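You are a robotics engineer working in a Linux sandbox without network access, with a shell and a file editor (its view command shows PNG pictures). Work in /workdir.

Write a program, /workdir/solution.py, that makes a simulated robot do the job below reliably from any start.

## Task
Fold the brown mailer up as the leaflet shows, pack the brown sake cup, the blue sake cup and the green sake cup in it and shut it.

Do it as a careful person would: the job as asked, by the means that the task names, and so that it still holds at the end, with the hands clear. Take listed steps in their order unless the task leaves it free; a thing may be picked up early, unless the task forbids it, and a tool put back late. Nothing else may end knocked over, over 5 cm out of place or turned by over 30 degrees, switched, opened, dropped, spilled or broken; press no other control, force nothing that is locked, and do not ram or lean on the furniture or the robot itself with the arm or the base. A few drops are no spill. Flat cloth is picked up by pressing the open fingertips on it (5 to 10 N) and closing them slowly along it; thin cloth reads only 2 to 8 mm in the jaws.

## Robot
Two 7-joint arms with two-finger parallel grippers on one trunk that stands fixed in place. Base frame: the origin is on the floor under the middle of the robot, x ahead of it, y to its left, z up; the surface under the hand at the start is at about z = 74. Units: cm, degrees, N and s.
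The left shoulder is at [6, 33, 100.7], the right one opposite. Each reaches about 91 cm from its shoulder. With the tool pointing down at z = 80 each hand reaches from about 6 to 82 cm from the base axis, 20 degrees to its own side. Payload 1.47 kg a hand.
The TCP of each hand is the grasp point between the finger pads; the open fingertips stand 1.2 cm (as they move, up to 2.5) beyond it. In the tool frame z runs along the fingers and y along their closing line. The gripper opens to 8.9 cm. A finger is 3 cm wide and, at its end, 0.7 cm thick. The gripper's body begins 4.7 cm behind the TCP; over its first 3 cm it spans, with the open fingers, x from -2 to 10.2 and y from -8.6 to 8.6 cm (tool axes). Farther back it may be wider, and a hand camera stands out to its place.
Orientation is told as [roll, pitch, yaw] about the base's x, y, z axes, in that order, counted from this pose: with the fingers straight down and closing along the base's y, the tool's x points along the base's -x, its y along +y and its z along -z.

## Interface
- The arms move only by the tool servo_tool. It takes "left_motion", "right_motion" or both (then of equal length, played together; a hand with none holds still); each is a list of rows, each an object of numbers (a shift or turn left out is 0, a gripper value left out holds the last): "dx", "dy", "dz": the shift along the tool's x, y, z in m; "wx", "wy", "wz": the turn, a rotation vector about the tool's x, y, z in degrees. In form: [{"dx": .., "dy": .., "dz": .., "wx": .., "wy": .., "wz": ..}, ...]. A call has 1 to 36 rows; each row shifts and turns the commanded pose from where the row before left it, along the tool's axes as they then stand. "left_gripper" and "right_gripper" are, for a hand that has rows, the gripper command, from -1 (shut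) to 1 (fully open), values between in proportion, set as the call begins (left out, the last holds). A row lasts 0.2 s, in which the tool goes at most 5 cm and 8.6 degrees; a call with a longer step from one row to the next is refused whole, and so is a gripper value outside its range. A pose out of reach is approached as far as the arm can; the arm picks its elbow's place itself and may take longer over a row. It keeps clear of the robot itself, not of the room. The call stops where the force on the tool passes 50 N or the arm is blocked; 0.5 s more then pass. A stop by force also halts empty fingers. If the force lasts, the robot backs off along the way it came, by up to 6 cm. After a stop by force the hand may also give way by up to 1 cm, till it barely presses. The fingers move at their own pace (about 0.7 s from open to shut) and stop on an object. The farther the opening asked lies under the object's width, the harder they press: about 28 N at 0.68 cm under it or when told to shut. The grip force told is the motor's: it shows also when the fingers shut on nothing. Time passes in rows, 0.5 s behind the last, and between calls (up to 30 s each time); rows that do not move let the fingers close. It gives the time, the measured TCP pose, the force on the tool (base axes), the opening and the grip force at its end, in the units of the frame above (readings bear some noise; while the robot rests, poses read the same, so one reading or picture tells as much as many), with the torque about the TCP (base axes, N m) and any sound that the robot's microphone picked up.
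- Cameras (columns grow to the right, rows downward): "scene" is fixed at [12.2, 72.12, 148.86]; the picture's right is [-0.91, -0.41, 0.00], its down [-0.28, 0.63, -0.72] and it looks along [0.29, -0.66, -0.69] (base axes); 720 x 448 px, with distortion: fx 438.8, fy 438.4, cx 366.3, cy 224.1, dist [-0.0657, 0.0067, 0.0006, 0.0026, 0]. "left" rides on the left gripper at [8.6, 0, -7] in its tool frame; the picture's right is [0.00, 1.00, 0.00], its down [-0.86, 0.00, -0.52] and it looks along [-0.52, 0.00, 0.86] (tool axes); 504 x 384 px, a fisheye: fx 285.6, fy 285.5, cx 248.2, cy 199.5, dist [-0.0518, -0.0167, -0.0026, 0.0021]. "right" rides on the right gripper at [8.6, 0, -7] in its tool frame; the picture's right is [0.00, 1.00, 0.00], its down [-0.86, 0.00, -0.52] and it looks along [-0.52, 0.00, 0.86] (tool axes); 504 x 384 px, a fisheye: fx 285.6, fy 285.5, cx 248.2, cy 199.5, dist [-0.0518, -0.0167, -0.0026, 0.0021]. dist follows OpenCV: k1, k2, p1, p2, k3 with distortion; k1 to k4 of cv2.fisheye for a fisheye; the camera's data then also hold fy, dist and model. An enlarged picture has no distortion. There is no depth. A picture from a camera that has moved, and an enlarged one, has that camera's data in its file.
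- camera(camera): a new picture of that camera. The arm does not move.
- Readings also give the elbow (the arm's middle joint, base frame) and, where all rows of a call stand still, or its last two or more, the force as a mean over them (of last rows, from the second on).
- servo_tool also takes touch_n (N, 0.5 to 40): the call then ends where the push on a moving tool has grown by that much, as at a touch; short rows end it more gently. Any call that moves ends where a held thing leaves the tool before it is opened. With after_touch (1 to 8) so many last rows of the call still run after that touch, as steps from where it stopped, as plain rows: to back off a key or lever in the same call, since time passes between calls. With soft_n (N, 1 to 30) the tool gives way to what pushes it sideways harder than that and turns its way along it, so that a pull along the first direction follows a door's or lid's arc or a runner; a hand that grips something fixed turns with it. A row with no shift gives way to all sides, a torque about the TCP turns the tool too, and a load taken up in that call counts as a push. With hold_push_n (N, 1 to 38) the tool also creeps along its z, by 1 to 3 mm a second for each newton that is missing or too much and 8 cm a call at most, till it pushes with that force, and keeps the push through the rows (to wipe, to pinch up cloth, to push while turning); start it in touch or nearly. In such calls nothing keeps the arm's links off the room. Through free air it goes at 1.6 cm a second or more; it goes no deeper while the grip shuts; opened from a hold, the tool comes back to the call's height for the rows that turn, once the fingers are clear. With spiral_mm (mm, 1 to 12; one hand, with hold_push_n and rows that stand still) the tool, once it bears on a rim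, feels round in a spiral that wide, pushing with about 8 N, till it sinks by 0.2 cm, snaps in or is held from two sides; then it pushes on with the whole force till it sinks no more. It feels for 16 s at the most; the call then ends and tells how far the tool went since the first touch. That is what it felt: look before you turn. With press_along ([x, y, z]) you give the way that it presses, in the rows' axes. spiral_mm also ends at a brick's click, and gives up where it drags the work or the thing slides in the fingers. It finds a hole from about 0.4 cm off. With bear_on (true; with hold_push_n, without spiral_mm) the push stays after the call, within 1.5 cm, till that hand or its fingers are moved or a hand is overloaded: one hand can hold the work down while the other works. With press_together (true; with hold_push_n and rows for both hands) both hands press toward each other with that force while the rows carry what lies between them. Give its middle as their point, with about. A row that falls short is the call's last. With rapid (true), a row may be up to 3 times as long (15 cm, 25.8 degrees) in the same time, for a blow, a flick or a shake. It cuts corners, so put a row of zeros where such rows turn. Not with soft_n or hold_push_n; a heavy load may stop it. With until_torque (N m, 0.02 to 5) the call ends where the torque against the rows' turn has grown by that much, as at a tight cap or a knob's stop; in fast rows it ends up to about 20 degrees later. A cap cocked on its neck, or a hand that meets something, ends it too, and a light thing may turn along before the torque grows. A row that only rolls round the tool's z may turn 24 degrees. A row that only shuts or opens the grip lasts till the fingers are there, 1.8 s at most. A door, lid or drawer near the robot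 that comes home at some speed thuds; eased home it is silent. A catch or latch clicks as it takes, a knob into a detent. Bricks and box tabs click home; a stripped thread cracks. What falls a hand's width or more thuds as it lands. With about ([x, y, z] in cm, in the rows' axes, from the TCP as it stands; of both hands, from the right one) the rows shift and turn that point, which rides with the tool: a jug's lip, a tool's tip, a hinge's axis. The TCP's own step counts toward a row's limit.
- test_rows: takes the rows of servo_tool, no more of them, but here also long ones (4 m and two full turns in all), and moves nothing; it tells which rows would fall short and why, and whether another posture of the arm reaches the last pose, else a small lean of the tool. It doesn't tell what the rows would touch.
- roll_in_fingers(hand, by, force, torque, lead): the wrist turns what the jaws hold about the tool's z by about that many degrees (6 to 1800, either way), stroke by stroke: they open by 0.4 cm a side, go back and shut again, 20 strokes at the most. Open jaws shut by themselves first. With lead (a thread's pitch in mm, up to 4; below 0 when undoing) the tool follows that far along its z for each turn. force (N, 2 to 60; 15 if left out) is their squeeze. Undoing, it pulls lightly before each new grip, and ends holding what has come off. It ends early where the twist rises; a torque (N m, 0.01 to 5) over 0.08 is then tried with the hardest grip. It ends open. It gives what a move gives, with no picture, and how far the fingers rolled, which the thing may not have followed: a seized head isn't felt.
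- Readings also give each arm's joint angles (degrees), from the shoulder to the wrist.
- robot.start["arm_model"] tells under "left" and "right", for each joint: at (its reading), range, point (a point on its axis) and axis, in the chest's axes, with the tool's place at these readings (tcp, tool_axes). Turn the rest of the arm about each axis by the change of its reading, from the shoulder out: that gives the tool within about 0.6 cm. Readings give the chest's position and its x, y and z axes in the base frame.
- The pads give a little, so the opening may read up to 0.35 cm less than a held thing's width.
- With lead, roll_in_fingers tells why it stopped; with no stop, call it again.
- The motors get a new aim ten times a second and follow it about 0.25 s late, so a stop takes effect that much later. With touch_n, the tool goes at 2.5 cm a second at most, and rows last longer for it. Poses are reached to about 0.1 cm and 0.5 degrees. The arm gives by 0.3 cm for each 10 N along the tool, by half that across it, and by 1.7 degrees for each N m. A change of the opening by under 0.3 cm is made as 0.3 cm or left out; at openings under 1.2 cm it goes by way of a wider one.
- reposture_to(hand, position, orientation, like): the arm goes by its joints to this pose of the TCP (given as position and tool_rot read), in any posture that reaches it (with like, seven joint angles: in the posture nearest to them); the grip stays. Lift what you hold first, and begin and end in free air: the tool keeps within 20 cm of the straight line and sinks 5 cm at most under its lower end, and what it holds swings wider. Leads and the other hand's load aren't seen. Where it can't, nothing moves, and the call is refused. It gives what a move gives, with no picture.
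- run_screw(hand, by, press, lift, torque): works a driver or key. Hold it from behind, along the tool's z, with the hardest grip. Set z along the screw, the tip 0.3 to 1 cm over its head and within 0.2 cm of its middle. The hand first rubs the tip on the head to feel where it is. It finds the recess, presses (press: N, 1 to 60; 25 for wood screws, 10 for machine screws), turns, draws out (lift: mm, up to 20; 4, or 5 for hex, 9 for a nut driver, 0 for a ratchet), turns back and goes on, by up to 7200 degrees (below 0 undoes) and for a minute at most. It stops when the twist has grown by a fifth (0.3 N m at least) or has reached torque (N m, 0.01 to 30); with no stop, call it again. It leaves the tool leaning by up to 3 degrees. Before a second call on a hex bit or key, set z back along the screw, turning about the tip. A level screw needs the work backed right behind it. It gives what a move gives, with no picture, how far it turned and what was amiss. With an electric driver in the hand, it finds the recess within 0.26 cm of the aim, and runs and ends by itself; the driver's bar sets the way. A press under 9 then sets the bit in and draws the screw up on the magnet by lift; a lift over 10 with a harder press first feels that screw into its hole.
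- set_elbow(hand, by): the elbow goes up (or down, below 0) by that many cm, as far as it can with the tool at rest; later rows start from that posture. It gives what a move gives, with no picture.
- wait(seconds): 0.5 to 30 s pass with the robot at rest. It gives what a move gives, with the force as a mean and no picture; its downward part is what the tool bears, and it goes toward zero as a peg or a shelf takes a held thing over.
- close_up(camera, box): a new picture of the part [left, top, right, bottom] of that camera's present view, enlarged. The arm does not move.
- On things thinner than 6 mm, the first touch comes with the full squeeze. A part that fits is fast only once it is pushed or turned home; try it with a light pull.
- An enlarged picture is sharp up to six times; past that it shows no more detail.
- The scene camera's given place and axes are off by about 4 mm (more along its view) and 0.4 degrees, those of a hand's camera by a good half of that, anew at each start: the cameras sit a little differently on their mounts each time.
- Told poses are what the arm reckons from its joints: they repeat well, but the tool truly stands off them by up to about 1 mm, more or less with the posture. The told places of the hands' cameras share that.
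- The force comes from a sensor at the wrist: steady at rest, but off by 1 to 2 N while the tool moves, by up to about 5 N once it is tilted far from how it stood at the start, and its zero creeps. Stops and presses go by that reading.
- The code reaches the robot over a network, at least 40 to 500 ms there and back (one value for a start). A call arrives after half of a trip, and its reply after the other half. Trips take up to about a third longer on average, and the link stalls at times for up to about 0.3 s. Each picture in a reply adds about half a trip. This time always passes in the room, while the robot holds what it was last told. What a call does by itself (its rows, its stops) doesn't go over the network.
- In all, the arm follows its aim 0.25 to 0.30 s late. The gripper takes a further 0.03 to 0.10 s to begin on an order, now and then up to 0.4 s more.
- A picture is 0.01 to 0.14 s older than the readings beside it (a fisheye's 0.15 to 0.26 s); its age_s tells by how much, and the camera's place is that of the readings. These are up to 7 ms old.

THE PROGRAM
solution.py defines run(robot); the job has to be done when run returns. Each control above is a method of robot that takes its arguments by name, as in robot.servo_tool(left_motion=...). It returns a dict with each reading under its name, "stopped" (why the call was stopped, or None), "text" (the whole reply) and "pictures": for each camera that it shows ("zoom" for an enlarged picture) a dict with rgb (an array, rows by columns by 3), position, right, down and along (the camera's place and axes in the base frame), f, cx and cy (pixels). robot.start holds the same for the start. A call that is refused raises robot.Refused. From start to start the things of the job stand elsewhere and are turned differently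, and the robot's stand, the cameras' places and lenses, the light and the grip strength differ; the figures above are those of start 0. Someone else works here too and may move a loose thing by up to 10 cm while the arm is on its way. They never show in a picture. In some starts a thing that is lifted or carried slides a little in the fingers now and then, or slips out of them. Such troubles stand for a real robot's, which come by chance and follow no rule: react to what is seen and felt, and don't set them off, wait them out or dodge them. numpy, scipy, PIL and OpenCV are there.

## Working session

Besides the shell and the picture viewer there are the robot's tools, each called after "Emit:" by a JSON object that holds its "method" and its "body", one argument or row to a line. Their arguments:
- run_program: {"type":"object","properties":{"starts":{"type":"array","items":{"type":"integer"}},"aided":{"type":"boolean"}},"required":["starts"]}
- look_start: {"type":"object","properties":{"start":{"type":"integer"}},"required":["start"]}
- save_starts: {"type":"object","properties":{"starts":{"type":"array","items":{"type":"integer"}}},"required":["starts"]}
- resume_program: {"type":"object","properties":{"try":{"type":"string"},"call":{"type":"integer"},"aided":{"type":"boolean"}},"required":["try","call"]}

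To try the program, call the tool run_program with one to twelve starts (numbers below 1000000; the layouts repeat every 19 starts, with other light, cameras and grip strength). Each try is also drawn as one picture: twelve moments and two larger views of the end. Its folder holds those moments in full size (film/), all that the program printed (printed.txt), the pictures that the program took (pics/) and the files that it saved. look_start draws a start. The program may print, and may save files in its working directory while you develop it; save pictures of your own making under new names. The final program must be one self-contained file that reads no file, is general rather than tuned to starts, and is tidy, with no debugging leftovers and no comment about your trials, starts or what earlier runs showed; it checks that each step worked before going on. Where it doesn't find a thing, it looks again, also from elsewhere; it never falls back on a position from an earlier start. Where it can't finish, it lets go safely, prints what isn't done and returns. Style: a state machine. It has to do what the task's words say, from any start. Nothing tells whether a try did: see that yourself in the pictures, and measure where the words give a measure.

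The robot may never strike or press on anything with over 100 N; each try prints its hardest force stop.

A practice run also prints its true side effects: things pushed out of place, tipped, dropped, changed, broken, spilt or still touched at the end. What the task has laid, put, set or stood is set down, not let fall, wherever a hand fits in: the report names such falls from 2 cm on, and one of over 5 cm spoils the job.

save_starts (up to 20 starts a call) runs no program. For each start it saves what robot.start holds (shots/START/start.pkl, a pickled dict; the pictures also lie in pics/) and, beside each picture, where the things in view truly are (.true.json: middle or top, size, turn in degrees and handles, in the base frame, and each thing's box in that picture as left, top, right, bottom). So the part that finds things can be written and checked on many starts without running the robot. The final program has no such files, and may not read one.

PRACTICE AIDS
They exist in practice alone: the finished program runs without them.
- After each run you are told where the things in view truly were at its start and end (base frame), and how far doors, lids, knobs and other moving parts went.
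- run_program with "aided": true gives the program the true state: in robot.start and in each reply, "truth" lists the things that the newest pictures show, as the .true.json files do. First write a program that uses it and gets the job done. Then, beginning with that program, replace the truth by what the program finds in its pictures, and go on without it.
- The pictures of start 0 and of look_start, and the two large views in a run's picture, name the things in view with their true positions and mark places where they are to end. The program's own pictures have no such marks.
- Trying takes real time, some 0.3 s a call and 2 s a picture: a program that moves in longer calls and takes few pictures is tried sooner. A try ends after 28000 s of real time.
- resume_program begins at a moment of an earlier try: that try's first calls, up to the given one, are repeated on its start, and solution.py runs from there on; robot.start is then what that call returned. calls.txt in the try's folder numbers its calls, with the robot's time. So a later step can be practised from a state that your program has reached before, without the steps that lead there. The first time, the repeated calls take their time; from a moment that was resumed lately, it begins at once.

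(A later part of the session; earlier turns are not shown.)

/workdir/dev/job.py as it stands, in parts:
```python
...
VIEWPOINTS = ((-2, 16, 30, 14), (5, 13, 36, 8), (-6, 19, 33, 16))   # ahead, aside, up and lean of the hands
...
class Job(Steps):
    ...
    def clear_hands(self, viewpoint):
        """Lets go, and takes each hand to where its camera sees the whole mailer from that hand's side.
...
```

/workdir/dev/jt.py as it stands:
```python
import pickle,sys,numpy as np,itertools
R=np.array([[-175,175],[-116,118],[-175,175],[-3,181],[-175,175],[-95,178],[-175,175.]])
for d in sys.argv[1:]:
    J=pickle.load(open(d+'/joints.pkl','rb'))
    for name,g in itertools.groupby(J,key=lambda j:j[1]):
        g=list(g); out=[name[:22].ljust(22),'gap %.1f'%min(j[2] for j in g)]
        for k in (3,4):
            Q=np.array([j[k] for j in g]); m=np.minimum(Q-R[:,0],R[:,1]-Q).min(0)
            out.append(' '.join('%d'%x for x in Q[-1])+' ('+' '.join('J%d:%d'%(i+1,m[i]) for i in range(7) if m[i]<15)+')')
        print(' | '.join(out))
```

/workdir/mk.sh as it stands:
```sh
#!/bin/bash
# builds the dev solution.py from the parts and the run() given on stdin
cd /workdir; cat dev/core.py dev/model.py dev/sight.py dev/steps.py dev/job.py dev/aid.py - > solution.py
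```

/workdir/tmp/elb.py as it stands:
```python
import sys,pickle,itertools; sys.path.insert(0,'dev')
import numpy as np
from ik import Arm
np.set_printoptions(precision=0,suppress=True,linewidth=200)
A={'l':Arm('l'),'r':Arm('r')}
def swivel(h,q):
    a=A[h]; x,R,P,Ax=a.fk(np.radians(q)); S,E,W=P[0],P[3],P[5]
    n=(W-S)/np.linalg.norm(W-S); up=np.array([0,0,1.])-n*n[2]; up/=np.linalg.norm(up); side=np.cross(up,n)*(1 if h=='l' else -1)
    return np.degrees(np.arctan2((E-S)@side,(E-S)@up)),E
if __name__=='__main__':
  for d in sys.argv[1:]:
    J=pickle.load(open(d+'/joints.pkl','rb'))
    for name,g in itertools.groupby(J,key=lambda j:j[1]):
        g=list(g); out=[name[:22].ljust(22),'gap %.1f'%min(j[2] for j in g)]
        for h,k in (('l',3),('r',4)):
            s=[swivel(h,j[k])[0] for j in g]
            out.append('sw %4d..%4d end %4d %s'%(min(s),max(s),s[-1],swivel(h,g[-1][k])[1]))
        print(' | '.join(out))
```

Emit:
{"method": "run_program", "body": {
  "starts": [3042,2017],
  "aided": true
}}

```text
start 3042: the program ran to its end; ended at 1259 s after 525 calls; force stops 0; side effects: none; picture: runs/052_start3042/film.png
truly, at the start (base frame, cm): brown mailer middle [37.4, 18.8, 74.1], turned -91.0 degrees; sake cup middle [47.8, -20.5, 76.8], turned -82.0 degrees; brown mailer inside top [37.8, 18.8, 74.3], turned -91.0 degrees; sake cup middle [39.4, -21.7, 76.8], turned -82.0 degrees; sake cup middle [30.9, -22.8, 76.8], turned -82.0 degrees; brown mailer tuck flap middle [61.6, 18.4, 74.1], turned to -0.0 degrees (shut 90.0, open 0.0); mailer leaflet middle [77.4, 12.3, 87.3], turned -90.0 degrees; brown mailer lid middle [53.9, 18.5, 74.1], turned to -0.0 degrees (shut 90.0, open 0.0); brown mailer left lid wing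 middle [54.0, 29.5, 74.1], turned to 0.0 degrees (shut 90.0, open 0.0); order board middle [39.4, -21.7, 74.4], turned -82.0 degrees; brown mailer right lid wing middle [53.7, 7.5, 74.1], turned to 0.0 degrees (shut 90.0, open 0.0); brown mailer back wall middle [45.7, 18.6, 74.1], turned to -0.0 degrees (shut 90.0, open 0.0); brown mailer left back ear middle [45.8, 30.4, 74.1], turned to 0.0 degrees (shut 90.0, open 0.0); brown mailer right back ear middle [45.4, 6.9, 74.1], turned to 0.0 degrees (shut 90.0, open 0.0); brown mailer right inner wall middle [37.1, -1.1, 74.1], turned to -0.0 degrees (shut 90.0, open 0.0); brown mailer right wall top middle [37.1, 2.3, 74.1], turned to -0.0 degrees (shut 90.0, open 0.0)
truly, at the end (base frame, cm): brown mailer left wall top middle [41.8, 16.6, 80.4], turned to 94.2 degrees (shut 90.0, open 0.0); brown mailer right wall top middle [41.6, -2.4, 80.4], turned to 94.0 degrees (shut 90.0, open 0.0); brown mailer left lid wing middle [41.9, 15.6, 77.9], turned to 94.8 degrees (shut 90.0, open 0.0); brown mailer right lid wing middle [41.7, -1.5, 77.9], turned to 93.2 degrees (shut 90.0, open 0.0); brown mailer left outer wall middle [41.8, 17.0, 77.3], turned to 89.6 degrees (shut 90.0, open 0.0); brown mailer right outer wall middle [41.6, -2.8, 77.3], turned to 89.6 degrees (shut 90.0, open 0.0); brown mailer left inner wall middle [41.8, 16.2, 77.3], turned to 85.1 degrees (shut 90.0, open 0.0); brown mailer right inner wall middle [41.6, -2.0, 77.3], turned to 85.3 degrees (shut 90.0, open 0.0); brown mailer lid middle [41.7, 7.1, 80.2], turned to 91.4 degrees (shut 90.0, open 0.0); brown mailer front wall middle [36.5, 7.1, 77.3], turned to 89.2 degrees (shut 90.0, open 0.0); brown mailer back wall middle [46.8, 7.1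, 77.3], turned to 91.2 degrees (shut 90.0, open 0.0); order board middle [39.4, -21.7, 74.4], turned -82.0 degrees; mailer leaflet middle [77.4, 12.3, 87.3], turned -90.0 degrees
truly, parts that move: brown mailer tuck flap turns from 90 (shut) to 0 (open) degrees: -0 at the start, -0 to 138.1 on the way, 88.2 at the end; brown mailer lid turns from 90 (shut) to 0 (open) degrees: -0 at the start, -1.4 to 91.5 on the way, 91.4 at the end; brown mailer left lid wing turns from 90 (shut) to 0 (open) degrees: 0 at the start, -0.7 to 163.9 on the way, 94.8 at the end; brown mailer right lid wing turns from 90 (shut) to 0 (open) degrees: 0 at the start, 0 to 162.3 on the way, 93.2 at the end; brown mailer back wall turns from 90 (shut) to 0 (open) degrees: -0 at the start, -0 to 138.9 on the way, 91.2 at the end; brown mailer left back ear turns from 90 (shut) to 0 (open) degrees: 0 at the start, -6.3 to 136.5 on the way, 89.5 at the end; brown mailer right back ear turns from 90 (shut) to 0 (open) degrees: 0 at the start, -6.3 to 135.5 on the way, 89.5 at the end; brown mailer right inner wall turns from 90 (shut) to 0 (open) degrees: -0 at the start, -0 to 109 on the way, 85.3 at the end
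end 1256s fit 0.90 err 0.17

start 2017: the program ran to its end; ended at 1227 s after 519 calls; force stops 0; side effects: none; picture: runs/052_start2017/film.png
truly, at the start (base frame, cm): brown mailer middle [36.3, 18.4, 74.1], turned -118.0 degrees; sake cup middle [44.1, -20.6, 76.8], turned -86.0 degrees; brown mailer inside top [36.6, 18.2, 74.3], turned -118.0 degrees; sake cup middle [35.6, -21.2, 76.8], turned -86.0 degrees; sake cup middle [27.1, -21.8, 76.8], turned -86.0 degrees; brown mailer back wall middle [43.6, 14.5, 74.1], turned to -0.0 degrees (shut 90.0, open 0.0); brown mailer lid middle [50.8, 10.7, 74.1], turned to -0.0 degrees (shut 90.0, open 0.0); brown mailer right back ear middle [37.9, 4.2, 74.1], turned to 0.0 degrees (shut 90.0, open 0.0); brown mailer right lid wing middle [45.6, 1.0, 74.1], turned to 0.0 degrees (shut 90.0, open 0.0); brown mailer left back ear middle [49.0, 25.0, 74.1], turned to 0.0 degrees (shut 90.0, open 0.0); brown mailer left lid wing middle [56.0, 20.4, 74.1], turned to 0.0 degrees (shut 90.0, open 0.0); brown mailer tuck flap middle [57.6, 7.0, 74.1], turned to -0.0 degrees (shut 90.0, open 0.0); brown mailer right outer wall middle [30.2, 7.0, 74.1], turned to -0.0 degrees (shut 90.0, open 0.0); brown mailer left outer wall middle [42.4, 29.9, 74.1], turned to -0.0 degrees (shut 90.0, open 0.0); brown mailer front wall middle [29.0, 22.3, 74.1], turned to 0.0 degrees (shut 90.0, open 0.0); brown mailer right wall top middle [28.5, 3.9, 74.1], turned to -0.0 degrees (shut 90.0, open 0.0)
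truly, at the end (base frame, cm): brown mailer right wall top middle [42.1, -2.6, 80.4], turned to 93.9 degrees (shut 90.0, open 0.0); brown mailer left wall top middle [42.1, 16.5, 80.4], turned to 94.1 degrees (shut 90.0, open 0.0); brown mailer right lid wing middle [42.2, -1.5, 77.9], turned to 96.5 degrees (shut 90.0, open 0.0); brown mailer left lid wing middle [42.2, 15.5, 77.9], turned to 95.1 degrees (shut 90.0, open 0.0); brown mailer right outer wall middle [42.1, -2.9, 77.3], turned to 89.6 degrees (shut 90.0, open 0.0); brown mailer left outer wall middle [42.1, 16.8, 77.3], turned to 89.6 degrees (shut 90.0, open 0.0); brown mailer right inner wall middle [42.1, -2.2, 77.3], turned to 85.4 degrees (shut 90.0, open 0.0); brown mailer left inner wall middle [42.1, 16.1, 77.3], turned to 85.2 degrees (shut 90.0, open 0.0); brown mailer lid middle [42.1, 7.0, 80.2], turned to 91.4 degrees (shut 90.0, open 0.0); brown mailer front wall middle [36.9, 7.0, 77.3], turned to 89.2 degrees (shut 90.0, open 0.0); brown mailer back wall middle [47.2, 7.0, 77.3], turned to 91.2 degrees (shut 90.0, open 0.0); order board middle [35.6, -21.2, 74.4], turned -86.0 degrees; mailer leaflet middle [78.7, 17.5, 87.3], turned -103.0 degrees
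truly, parts that move: brown mailer back wall turns from 90 (shut) to 0 (open) degrees: -0 at the start, -0 to 138.4 on the way, 91.2 at the end; brown mailer lid turns from 90 (shut) to 0 (open) degrees: -0 at the start, -2.2 to 91.5 on the way, 91.4 at the end; brown mailer right back ear turns from 90 (shut) to 0 (open) degrees: 0 at the start, -5.5 to 136.9 on the way, 89.5 at the end; brown mailer right lid wing turns from 90 (shut) to 0 (open) degrees: 0 at the start, 0 to 167.6 on the way, 96.5 at the end; brown mailer left back ear turns from 90 (shut) to 0 (open) degrees: 0 at the start, -5.5 to 132.4 on the way, 89.5 at the end; brown mailer left lid wing turns from 90 (shut) to 0 (open) degrees: 0 at the start, -0.7 to 165.8 on the way, 95.1 at the end; brown mailer tuck flap turns from 90 (shut) to 0 (open) degrees: -0 at the start, -0 to 138.4 on the way, 88.2 at the end; brown mailer right outer wall turns from 90 (shut) to 0 (open) degrees: -0 at the start, -0.3 to 93.2 on the way, 89.6 at the end
end 1224s fit 0.83 err 0.15
```

```bash
cd /workdir; python3 dev/jt.py runs/052_start3042; python3 tmp/elb.py runs/052_start3042 runs/052_start2017; grep -v '^  [lr] ' runs/052_start2017/log.txt | cut -c1-150
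```

```text
fold up the front wall | gap 13.3 | -120 42 129 125 -18 80 109 () | -73 13 117 112 -1 64 133 ()
lift the tuck flap     | gap 14.9 | -119 42 129 125 -18 80 109 () | -73 13 117 112 -2 64 134 ()
fold up the back wall  | gap 17.5 | -121 41 130 126 -16 80 108 () | -78 12 121 112 0 64 133 ()
fold in the left ears  | gap 26.3 | -120 43 126 123 -20 82 106 () | -66 2 108 107 8 64 129 ()
fold in the right ears | gap 26.3 | -121 43 127 123 -19 82 105 () | -67 3 110 107 7 64 129 ()
raise the right outer  | gap 26.7 | -120 43 127 123 -20 82 106 (J4:13) | -63 3 106 107 7 64 129 ()
lock the right inner w | gap 25.0 | -120 43 126 123 -19 82 105 () | -64 2 106 106 8 64 129 ()
raise the left outer w | gap 26.6 | -109 32 130 123 -11 73 117 () | -86 26 122 118 -11 68 130 ()
lock the left inner wa | gap 15.7 | -109 32 130 123 -11 73 116 () | -86 26 122 118 -11 68 130 ()
pack the brown cup     | gap 26.5 | -115 40 137 130 -14 75 120 () | -89 32 130 124 -15 68 137 ()
pack the blue cup      | gap 19.6 | -115 40 137 130 -14 75 120 () | -89 32 130 124 -14 68 137 ()
pack the green cup     | gap 22.6 | -114 40 136 130 -14 75 120 () | -89 32 130 124 -14 68 137 ()
fold the tuck flap     | gap 18.3 | -116 40 137 130 -13 75 120 () | -89 32 130 124 -14 68 137 ()
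fold the right wing    | gap 32.0 | -115 39 137 129 -13 75 119 () | -89 31 130 123 -14 68 137 ()
fold the left wing     | gap 23.4 | -115 40 137 129 -14 75 120 () | -89 31 130 123 -14 68 137 ()
shut the lid           | gap 17.6 | -115 41 137 130 -14 75 121 () | -89 32 130 124 -15 68 138 ()
fold up the front wall | gap 13.3 | sw  -71..  47 end   45 [  1.  50. 125.] | sw  -31..  61 end   14 [ 12. -36. 130.]
lift the tuck flap     | gap 14.9 | sw   41..  94 end   45 [  1.  50. 124.] | sw  -29..  15 end   14 [ 12. -36. 130.]
fold up the back wall  | gap 17.5 | sw   28..  52 end   43 [  1.  49. 125.] | sw   12..  18 end   12 [ 11. -36. 130.]
fold in the left ears  | gap 26.3 | sw   26..  95 end   47 [  0.  50. 124.] | sw  -21..   6 end    3 [ 10. -31. 130.]
fold in the right ears | gap 26.3 | sw   31..  47 end   47 [  0.  50. 124.] | sw    3..  91 end    3 [ 11. -31. 130.]
raise the right outer  | gap 26.7 | sw   31..  57 end   47 [  0.  50. 124.] | sw    3..  66 end    3 [ 11. -31. 130.]
lock the right inner w | gap 25.0 | sw   44..  57 end   47 [  1.  50. 124.] | sw    3..  60 end    3 [ 10. -31. 130.]
raise the left outer w | gap 26.6 | sw   32..  89 end   32 [  6.  46. 127.] | sw  -22..  28 end   28 [ 11. -43. 128.]
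lock the left inner wa | gap 15.7 | sw   26..  82 end   32 [  5.  46. 127.] | sw   13..  28 end   28 [ 11. -43. 128.]
pack the brown cup     | gap 26.5 | sw   32..  39 end   39 [  2.  49. 125.] | sw  -14.. 103 end   32 [ 10. -46. 127.]
pack the blue cup      | gap 19.6 | sw   39..  39 end   39 [  2.  49. 125.] | sw   32.. 102 end   32 [ 10. -46. 127.]
pack the green cup     | gap 22.6 | sw   39..  39 end   39 [  2.  49. 125.] | sw   32.. 102 end   32 [ 10. -46. 127.]
fold the tuck flap     | gap 18.3 | sw   37..  53 end   37 [  2.  49. 126.] | sw  -29..  37 end   32 [ 10. -46. 127.]
fold the right wing    | gap 32.0 | sw   37..  52 end   37 [  2.  49. 126.] | sw   23..  97 end   31 [ 10. -45. 127.]
fold the left wing     | gap 23.4 | sw   27..  98 end   38 [  2.  49. 125.] | sw  -10..  34 end   32 [ 10. -46. 127.]
shut the lid           | gap 17.6 | sw   28..  39 end   39 [  2.  49. 125.] | sw   32..  66 end   33 [ 10. -46. 127.]
fold up the front wall | gap 13.5 | sw   -6..  47 end   45 [  0.  50. 125.] | sw  -19..  60 end   14 [ 12. -36. 130.]
lift the tuck flap     | gap 14.9 | sw   41..  94 end   46 [  1.  50. 124.] | sw  -28..  16 end   14 [ 12. -36. 130.]
fold up the back wall  | gap 17.5 | sw   29..  50 end   45 [  0.  50. 124.] | sw   12..  17 end   13 [ 11. -36. 130.]
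fold in the left ears  | gap 26.2 | sw   27..  94 end   48 [  0.  51. 124.] | sw  -21..   5 end    5 [ 11. -32. 130.]
fold in the right ears | gap 26.2 | sw   30..  48 end   48 [  1.  51. 124.] | sw    4..  90 end    4 [ 11. -31. 130.]
raise the right outer  | gap 26.7 | sw   31..  57 end   46 [  1.  50. 124.] | sw    3..  66 end    3 [ 11. -31. 130.]
lock the right inner w | gap 25.0 | sw   42..  55 end   45 [  1.  50. 125.] | sw    2..  61 end    2 [ 10. -30. 130.]
raise the left outer w | gap 26.5 | sw   31..  89 end   32 [  6.  46. 127.] | sw  -23..  26 end   26 [ 11. -43. 128.]
lock the left inner wa | gap 15.6 | sw   25..  81 end   31 [  6.  46. 128.] | sw   12..  26 end   26 [ 11. -42. 128.]
pack the brown cup     | gap 26.5 | sw   31..  38 end   38 [  2.  49. 125.] | sw  -14.. 102 end   32 [ 10. -46. 127.]
pack the blue cup      | gap 19.6 | sw   38..  38 end   38 [  3.  49. 126.] | sw   31.. 102 end   32 [ 10. -46. 127.]
pack the green cup     | gap 22.5 | sw   38..  38 end   38 [  3.  49. 125.] | sw   13.. 102 end   32 [ 10. -46. 127.]
fold the tuck flap     | gap 18.5 | sw   37..  52 end   37 [  2.  49. 126.] | sw  -30..  37 end   32 [ 10. -46. 127.]
fold the right wing    | gap 32.0 | sw   37..  52 end   37 [  3.  49. 126.] | sw   23..  97 end   31 [ 10. -45. 128.]
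fold the left wing     | gap 23.3 | sw   28..  99 end   38 [  3.  49. 126.] | sw  -10..  34 end   31 [ 10. -45. 128.]
shut the lid           | gap 17.5 | sw   27..  39 end   38 [  2.  49. 126.] | sw   31..  65 end   32 [ 10. -45. 127.]
17s (36.3 18.5 -28) q93    
48s (35.4 16.9 -2) q93  Rfe=-8  
163s (35.4 16.9 -2) q94  f=84  arms 13.5 t98 L6 R6
229s (35.4 16.8 -1) q94  flap=30  arms 14.9 t211 L6 R6
348s (35.3 16.8 -1) q90  b=81  
372s (42.2 19.8 -0) q86    
436s (42.3 19.6 -1) q88  Lfe=82(84) Lbe=82(77) Lout=-7 Lin=7  
503s (42.3 19.6 -1) q85  b=74 Rfe=82(85) Rbe=82(81)  
562s (42.3 19.6 -1) q83  Rout=51(51)  
   643.9 heard: click
   tab drawn F -0 22 g 23 16 c1
   top pressed F -2 20 g 23 20 c1
668s (42.3 19.5 -1) q83  b=89 Rfe=89(89) Rbe=89(89) Rout=89(90) Rtop=89(94) Rin=89(85)  
697s (46.2 6.1 -0) q89    
755s (46.3 6.0 -0) q91  Lout=45 Ltop=7(9) Rfe=78(89)  
   828.5 heard: click
   tab drawn F -0 1 g 15 23 c2
   top pressed F 21 -0 g 20 23 c2
852s (46.5 6.1 -1) q92  Lfe=89(89) Lbe=89 Lout=89(90) Ltop=89(94) Lin=89(85)  
877s (41.8 6.9 0) q90  f=91  
   cup seen [ 44.2 -20.7   0.5] [ 44.1 -20.7   1.1] 0.99 yaw -45 [ 44.1 -20.6  76.8]
   cup down 0.21
920s (41.8 6.9 0) q90   br(1.9 -3.8) 
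   cup seen [ 35.6 -21.3   0.5] [ 35.7 -21.3   1. ] 0.96 yaw -45 [ 35.6 -21.2  76.8]
   cup down 0.27
965s (41.8 6.9 0) q90  Lbe=82 br(1.7 -3.2) bl(1.9 4.0) 
   cup seen [ 27.  -21.9   0.5] [ 27.2 -21.8   1. ] 1.00 yaw -45 [ 27.1 -21.8  76.8]
   cup down 0.11
1011s (41.8 6.9 -0) q91   br(1.9 -3.8) bl(1.9 4.0) gr(-1.3 0.2) 
1051s (42.1 6.9 0) q91  flap=80(78) Lfe=83(89)  
1107s (42.3 7.0 0) q88  Rw=95(97)  
1161s (42.1 7.0 0) q89  Lw=95(95) Rbe=81  
1224s (42.1 7.0 -0) q98  lid=91 flap=88  
end 1224s fit 0.83 err 0.15
```

View /workdir/runs/052_start3042/film.png

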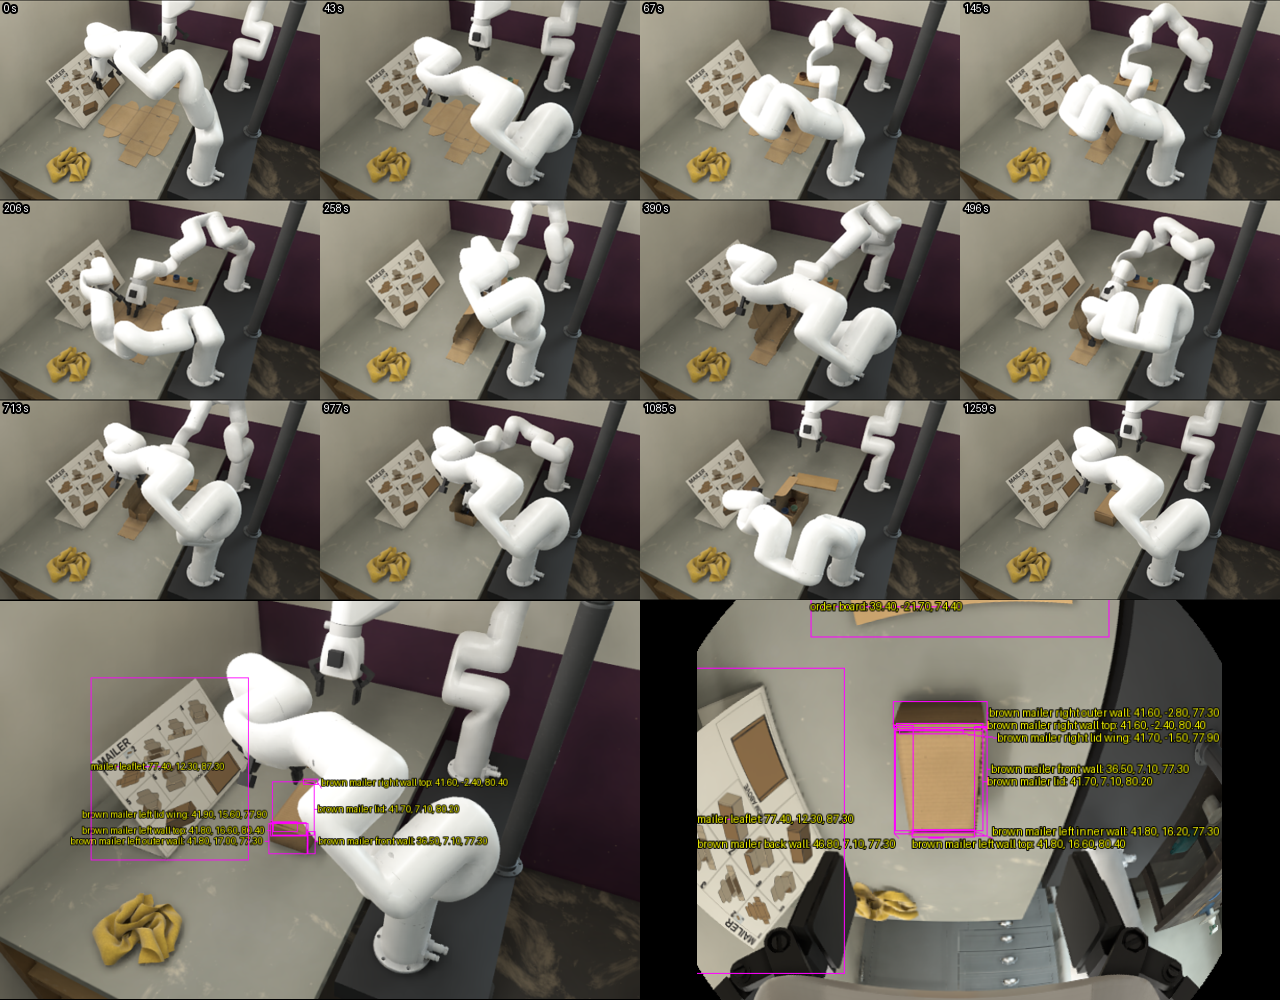

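```bash
cd /workdir && cat tmp/p_roll8.py; cp -r dev /tmp/dev_backup_3; ./mk.sh < tmp/p_roll8.py; cat runs/050_start2017/printed.txt | head -30
```

```text
def run(robot):
    import pickle
    S={'box': [42.05099005307101, 19.6683256129593, -0.4711885442354619], 'folds': {'front wall': 84.0, 'back wall': 80.5, 'lid': 3.0, 'flap': 29.6, 'left front ear': 82.2, 'left back ear': 86.2, 'left wing': 0.5, 'left outer wall': -8.9, 'left wall top': 6.0, 'left inner wall': 8.9, 'right front ear': 89.0, 'right back ear': 89.0, 'right wing': -1.1, 'right outer wall': 48.6, 'right wall top': 89.0, 'right inner wall': 89.0}}
    j=Job(robot); j.box=Frame(*S['box']); j.folds=S['folds']; j.verbose=False; arms=j.arms; hand='right'; side=-1
    def tip(v, z, opening):
        u, yaw = np.interp(z, (4, 8), (-0.8, -1.8)), side * np.interp(v, (11, 17), (0, 15))
        lean = np.interp(z, (3, 8), (-10, -24))
        return j.box.pose((u, side * (v + opening / 2), z), yaw, (lean, 0), opening)
    def show(tag):
        T={t['name']:t for h in ('left','scene') for t in robot.camera(camera=h)['truth']}; F=true_folds(T); b=true_box(T)
        p,R=arms.pose(hand); print(tag,'c',arms.clicks,'o',arms.opening(hand),arms.reading['right_finger_force'],'z %.2f'%j.box.local(p+R[:,2]*tip_length(arms.opening(hand)))[2],'F',np.round(arms.force(hand)),'t%.1f'%arms.reading['time_s'],' '.join('%s=%.1f'%(short(k),v) for k,v in F.items() if 'right' in k and 'wall' in k))
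    j.note=show
    def log(ways):
        if 'right' in ways and j.box.local(arms.pose(hand)[0])[2]<10 and arms.opening(hand)>3.5: show('')
    arms.log=log
    try: j.lock_side(hand)
    except Failed as e: print(e)
    show('end')
[164.8, -25.3, -115.0, 149.0, 24.7, -20.9, -165.8] [21.3, -32.22, 126.21] [14.59, 48.01, 124.91] [[-175.0, 175.0], [-116.0, 118.0], [-175.0, 175.0], [-3.0, 181.0], [-175.0, 175.0], [-95.0, 178.0], [-175.0, 175.0]]
10 right hand would fall short: row 5, 6, 7, 8, 9, 10 (row 5: joint 1 at its end (1 is at the shoulder); short by 0.7 cm and 1.0 degrees; another posture of the arm reaches the last pose)
12 right hand would fall short: row 2, 3, 4, 6, 7, 8, 9, 10, 11, 12 (row 2: joint 1, 7 at its end (1 is at the shoulder); short by 0.5 cm and 5.0 degrees; another posture of the arm reaches the last pose)
```

Emit:
{"method": "resume_program", "body": {
  "try": "040_start2017",
  "call": 221,
  "aided": true
}}

```text
start 2017: the program ran to its end; ended at 644 s after 16 calls; force stops 0; side effects: cup box lid is still touched; cup box left dust is still touched; cup box right inner is still touched; picture: runs/053_start2017/film.png
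truly, at the start (base frame, cm): brown mailer middle [36.3, 18.4, 74.1], turned -118.0 degrees; sake cup middle [44.1, -20.6, 76.8], turned -86.0 degrees; brown mailer inside top [36.6, 18.2, 74.3], turned -118.0 degrees; sake cup middle [35.6, -21.2, 76.8], turned -86.0 degrees; sake cup middle [27.1, -21.8, 76.8], turned -86.0 degrees; brown mailer back wall middle [43.6, 14.5, 74.1], turned to -0.0 degrees (shut 90.0, open 0.0); brown mailer lid middle [50.8, 10.7, 74.1], turned to -0.0 degrees (shut 90.0, open 0.0); brown mailer right back ear middle [37.9, 4.2, 74.1], turned to 0.0 degrees (shut 90.0, open 0.0); brown mailer right lid wing middle [45.6, 1.0, 74.1], turned to 0.0 degrees (shut 90.0, open 0.0); brown mailer left back ear middle [49.0, 25.0, 74.1], turned to 0.0 degrees (shut 90.0, open 0.0); brown mailer left lid wing middle [56.0, 20.4, 74.1], turned to 0.0 degrees (shut 90.0, open 0.0); brown mailer tuck flap middle [57.6, 7.0, 74.1], turned to -0.0 degrees (shut 90.0, open 0.0); brown mailer right outer wall middle [30.2, 7.0, 74.1], turned to -0.0 degrees (shut 90.0, open 0.0); brown mailer left outer wall middle [42.4, 29.9, 74.1], turned to -0.0 degrees (shut 90.0, open 0.0); brown mailer front wall middle [29.0, 22.3, 74.1], turned to 0.0 degrees (shut 90.0, open 0.0); brown mailer right wall top middle [28.5, 3.9, 74.1], turned to -0.0 degrees (shut 90.0, open 0.0)
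truly, at the end (base frame, cm): brown mailer middle [41.7, 19.6, 74.2], turned -90.0 degrees; sake cup middle [44.1, -20.6, 76.8], turned -86.0 degrees; sake cup middle [27.1, -21.8, 76.8], turned -86.0 degrees; brown mailer right wall top middle [41.6, 5.9, 79.4], turned to 53.4 degrees (shut 90.0, open 0.0); brown mailer left lid wing middle [47.3, 30.5, 85.4], turned to 0.0 degrees (shut 90.0, open 0.0); brown mailer right inner wall middle [41.7, 9.0, 80.5], turned to 61.5 degrees (shut 90.0, open 0.0); brown mailer right outer wall middle [41.6, 7.8, 76.6], turned to 51.6 degrees (shut 90.0, open 0.0); brown mailer right front ear middle [38.4, 9.9, 77.4], turned to 84.5 degrees (shut 90.0, open 0.0); brown mailer right back ear middle [44.7, 9.8, 77.3], turned to 84.2 degrees (shut 90.0, open 0.0); brown mailer right lid wing middle [47.1, 8.5, 85.4], turned to 0.1 degrees (shut 90.0, open 0.0); brown mailer lid middle [47.2, 19.5, 85.4], turned to 2.3 degrees (shut 90.0, open 0.0); brown mailer left back ear middle [44.9, 29.6, 77.3], turned to 77.1 degrees (shut 90.0, open 0.0); brown mailer tuck flap middle [45.8, 19.6, 92.8], turned to 31.2 degrees (shut 90.0, open 0.0); brown mailer left front ear middle [38.5, 29.3, 77.4], turned to 85.4 degrees (shut 90.0, open 0.0); brown mailer back wall middle [47.0, 19.5, 77.3], turned to 87.4 degrees (shut 90.0, open 0.0); brown mailer front wall middle [36.2, 19.6, 77.3], turned to 83.0 degrees (shut 90.0, open 0.0)
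truly, parts that move: brown mailer back wall turns from 90 (shut) to 0 (open) degrees: -0 at the start, -0 to 87.4 on the way, 87.4 at the end; brown mailer lid turns from 90 (shut) to 0 (open) degrees: -0 at the start, -0 to 2.4 on the way, 2.3 at the end; brown mailer right back ear turns from 90 (shut) to 0 (open) degrees: 0 at the start, 0 to 84.3 on the way, 84.2 at the end; brown mailer right lid wing turns from 90 (shut) to 0 (open) degrees: 0 at the start, 0 to 0.1 on the way, 0.1 at the end; brown mailer left back ear turns from 90 (shut) to 0 (open) degrees: 0 at the start, 0 to 77.1 on the way, 77.1 at the end; brown mailer left lid wing turns from 90 (shut) to 0 (open) degrees: 0 at the start, -0.1 to 0 on the way, 0 at the end; brown mailer tuck flap turns from 90 (shut) to 0 (open) degrees: -0 at the start, -0 to 31.2 on the way, 31.2 at the end; brown mailer right outer wall turns from 90 (shut) to 0 (open) degrees: -0 at the start, -0 to 52.2 on the way, 51.6 at the end
 c 0 o 5.36 0.1 z 7.50 F [-1.  0.  0.] t639.6 Rtop=48.1 Rin=60.3 Rout=51.8
 c 0 o 5.36 0.2 z 5.69 F [-0.  0. -0.] t641.5 Rtop=53.2 Rin=61.3 Rout=52.1
 c 0 o 5.36 0.1 z 5.66 F [-1.  0.  0.] t643.9 Rtop=53.4 Rin=61.5 Rout=51.6
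the right hand does not reach its place
end c 0 o 5.36 0.1 z 5.66 F [-1.  0.  0.] t643.9 Rtop=53.4 Rin=61.5 Rout=51.6
```

```bash
cd /workdir && python3 - <<'E'
s=open('tmp/p_roll8.py').read()
s=s.replace("    j.note=show\n","    j.clear_hands(VIEWPOINTS[0]); j.note=show\n")
s=s.replace("'t%.1f'%arms.reading['time_s'],","np.round(arms.reading['right_joint angles']).astype(int),")
open('tmp/p_roll9.py','w').write(s)
E
./mk.sh < tmp/p_roll9.py
```

```text
(no output)
```

Emit:
{"method": "resume_program", "body": {
  "try": "040_start2017",
  "call": 221,
  "aided": true
}}

```text
start 2017: the program ran to its end; ended at 717 s after 63 calls; force stops 0; side effects: cup box lid is still touched; cup box left dust is still touched; picture: runs/054_start2017/film.png
truly, at the start (base frame, cm): brown mailer middle [36.3, 18.4, 74.1], turned -118.0 degrees; sake cup middle [44.1, -20.6, 76.8], turned -86.0 degrees; brown mailer inside top [36.6, 18.2, 74.3], turned -118.0 degrees; sake cup middle [35.6, -21.2, 76.8], turned -86.0 degrees; sake cup middle [27.1, -21.8, 76.8], turned -86.0 degrees; brown mailer back wall middle [43.6, 14.5, 74.1], turned to -0.0 degrees (shut 90.0, open 0.0); brown mailer lid middle [50.8, 10.7, 74.1], turned to -0.0 degrees (shut 90.0, open 0.0); brown mailer right back ear middle [37.9, 4.2, 74.1], turned to 0.0 degrees (shut 90.0, open 0.0); brown mailer right lid wing middle [45.6, 1.0, 74.1], turned to 0.0 degrees (shut 90.0, open 0.0); brown mailer left back ear middle [49.0, 25.0, 74.1], turned to 0.0 degrees (shut 90.0, open 0.0); brown mailer left lid wing middle [56.0, 20.4, 74.1], turned to 0.0 degrees (shut 90.0, open 0.0); brown mailer tuck flap middle [57.6, 7.0, 74.1], turned to -0.0 degrees (shut 90.0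, open 0.0); brown mailer right outer wall middle [30.2, 7.0, 74.1], turned to -0.0 degrees (shut 90.0, open 0.0); brown mailer left outer wall middle [42.4, 29.9, 74.1], turned to -0.0 degrees (shut 90.0, open 0.0); brown mailer front wall middle [29.0, 22.3, 74.1], turned to 0.0 degrees (shut 90.0, open 0.0); brown mailer right wall top middle [28.5, 3.9, 74.1], turned to -0.0 degrees (shut 90.0, open 0.0)
truly, at the end (base frame, cm): brown mailer middle [41.9, 19.7, 74.2], turned -90.0 degrees; sake cup middle [44.1, -20.6, 76.8], turned -86.0 degrees; brown mailer inside top [42.3, 19.7, 74.3], turned -90.0 degrees; sake cup middle [35.6, -21.2, 76.8], turned -86.0 degrees; sake cup middle [27.1, -21.8, 76.8], turned -86.0 degrees; brown mailer left lid wing middle [47.3, 30.6, 85.4], turned to 0.1 degrees (shut 90.0, open 0.0); brown mailer right wall top middle [41.9, 10.2, 80.4], turned to 94.1 degrees (shut 90.0, open 0.0); brown mailer right lid wing middle [47.1, 8.6, 85.4], turned to 0.1 degrees (shut 90.0, open 0.0); brown mailer right inner wall middle [41.9, 10.5, 77.3], turned to 85.2 degrees (shut 90.0, open 0.0); brown mailer right outer wall middle [41.9, 9.8, 77.3], turned to 89.6 degrees (shut 90.0, open 0.0); brown mailer right front ear middle [38.9, 10.2, 77.2], turned to 89.4 degrees (shut 90.0, open 0.0); brown mailer lid middle [47.2, 19.6, 85.4], turned to 1.0 degrees (shut 90.0, open 0.0); brown mailer left back ear middle [45.0, 29.7, 77.2], turned to 77.0 degrees (shut 90.0, open 0.0); brown mailer tuck flap middle [45.8, 19.7, 92.8], turned to 31.2 degrees (shut 90.0, open 0.0); brown mailer left front ear middle [39.0, 29.4, 77.2], turned to 85.4 degrees (shut 90.0, open 0.0); brown mailer front wall middle [36.7, 19.7, 77.3], turned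 to 88.3 degrees (shut 90.0, open 0.0)
truly, parts that move: brown mailer back wall turns from 90 (shut) to 0 (open) degrees: -0 at the start, -0 to 89 on the way, 89 at the end; brown mailer lid turns from 90 (shut) to 0 (open) degrees: -0 at the start, -0 to 2.4 on the way, 1 at the end; brown mailer right back ear turns from 90 (shut) to 0 (open) degrees: 0 at the start, 0 to 90.1 on the way, 89.4 at the end; brown mailer right lid wing turns from 90 (shut) to 0 (open) degrees: 0 at the start, 0 to 0.1 on the way, 0.1 at the end; brown mailer left back ear turns from 90 (shut) to 0 (open) degrees: 0 at the start, 0 to 77.1 on the way, 77 at the end; brown mailer left lid wing turns from 90 (shut) to 0 (open) degrees: 0 at the start, -0.1 to 0.5 on the way, 0.1 at the end; brown mailer tuck flap turns from 90 (shut) to 0 (open) degrees: -0 at the start, -0 to 31.2 on the way, 31.2 at the end; brown mailer right outer wall turns from 90 (shut) to 0 (open) degrees: -0 at the start, -0 to 90.4 on the way, 89.6 at the end
 c 0 o 5.36 0.1 z 7.51 F [-0.  0.  0.] [ -42   62   80  139 -113   32  -63] Rtop=48.1 Rin=60.3 Rout=52.0
 c 0 o 5.36 0.6 z 6.34 F [-1. -0. -0.] [ -30   61   77  130 -103   36  -67] Rtop=52.4 Rin=60.4 Rout=65.8
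 c 0 o 5.36 0.4 z 6.13 F [-1. -1. -0.] [-23  60  77 125 -97  42 -68] Rtop=52.3 Rin=60.3 Rout=85.7
roll 1 c 0 o 5.36 0.4 z 6.13 F [-1. -1. -0.] [-23  60  77 125 -97  42 -68] Rtop=52.3 Rin=60.3 Rout=85.7
 c 0 o 5.36 0.6 z 4.87 F [ 0. -1.  0.] [ -2  57  73 108 -77  69 -78] Rin=64.3 Rtop=55.9 Rout=87.1
 c 0 o 4.72 0.2 z 4.12 F [-0. -0.  0.] [ -2  58  73 107 -76  69 -80] Rin=69.4 Rtop=60.9 Rout=87.1
 c 0 o 3.97 0.8 z 3.41 F [ 0. -1.  1.] [ -2  60  73 106 -75  69 -82] Rin=74.8 Rtop=64.7 Rout=89.6
 c 0 o 3.92 0.6 z 1.48 F [0. 0. 0.] [ -2  61  71 106 -76  67 -82] Rin=80.6 Rout=88.8 Rtop=70.0
squeezed c 0 o 0.91 25.6 z 2.25 F [-0. -0. -0.] [ -5  59  72 109 -75  67 -82] Rin=104.2 Rout=90.0 Rtop=76.1
opened c 0 o 2.03 0.0 z 2.41 F [-0.  0. -0.] [ -5  59  72 109 -75  67 -82] Rin=102.9 Rtop=76.3 Rout=89.7
tab drawn c 1 o 0.96 15.3 z 2.37 F [-4. -9. 20.] [ -4  59  72 109 -75  67 -82] Rin=100.6 Rout=90.4 Rtop=79.8
roll open c 1 o 2.96 0.1 z 2.38 F [-0.  1. -0.] [ -4  59  72 109 -75  66 -82] Rin=99.2 Rout=89.6 Rtop=80.1
top pressed c 1 o 0.0 20.3 z 6.86 F [-2. -5. 19.] [ -6  53  75 111 -75  68 -80] Rtop=94.1 Rin=85.2 Rout=90.4
end c 1 o 0.0 21.2 z 9.97 F [-1.  0. -0.] [ -8  51  79 110 -72  71 -81] Rtop=94.1 Rin=85.2 Rout=89.6
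```

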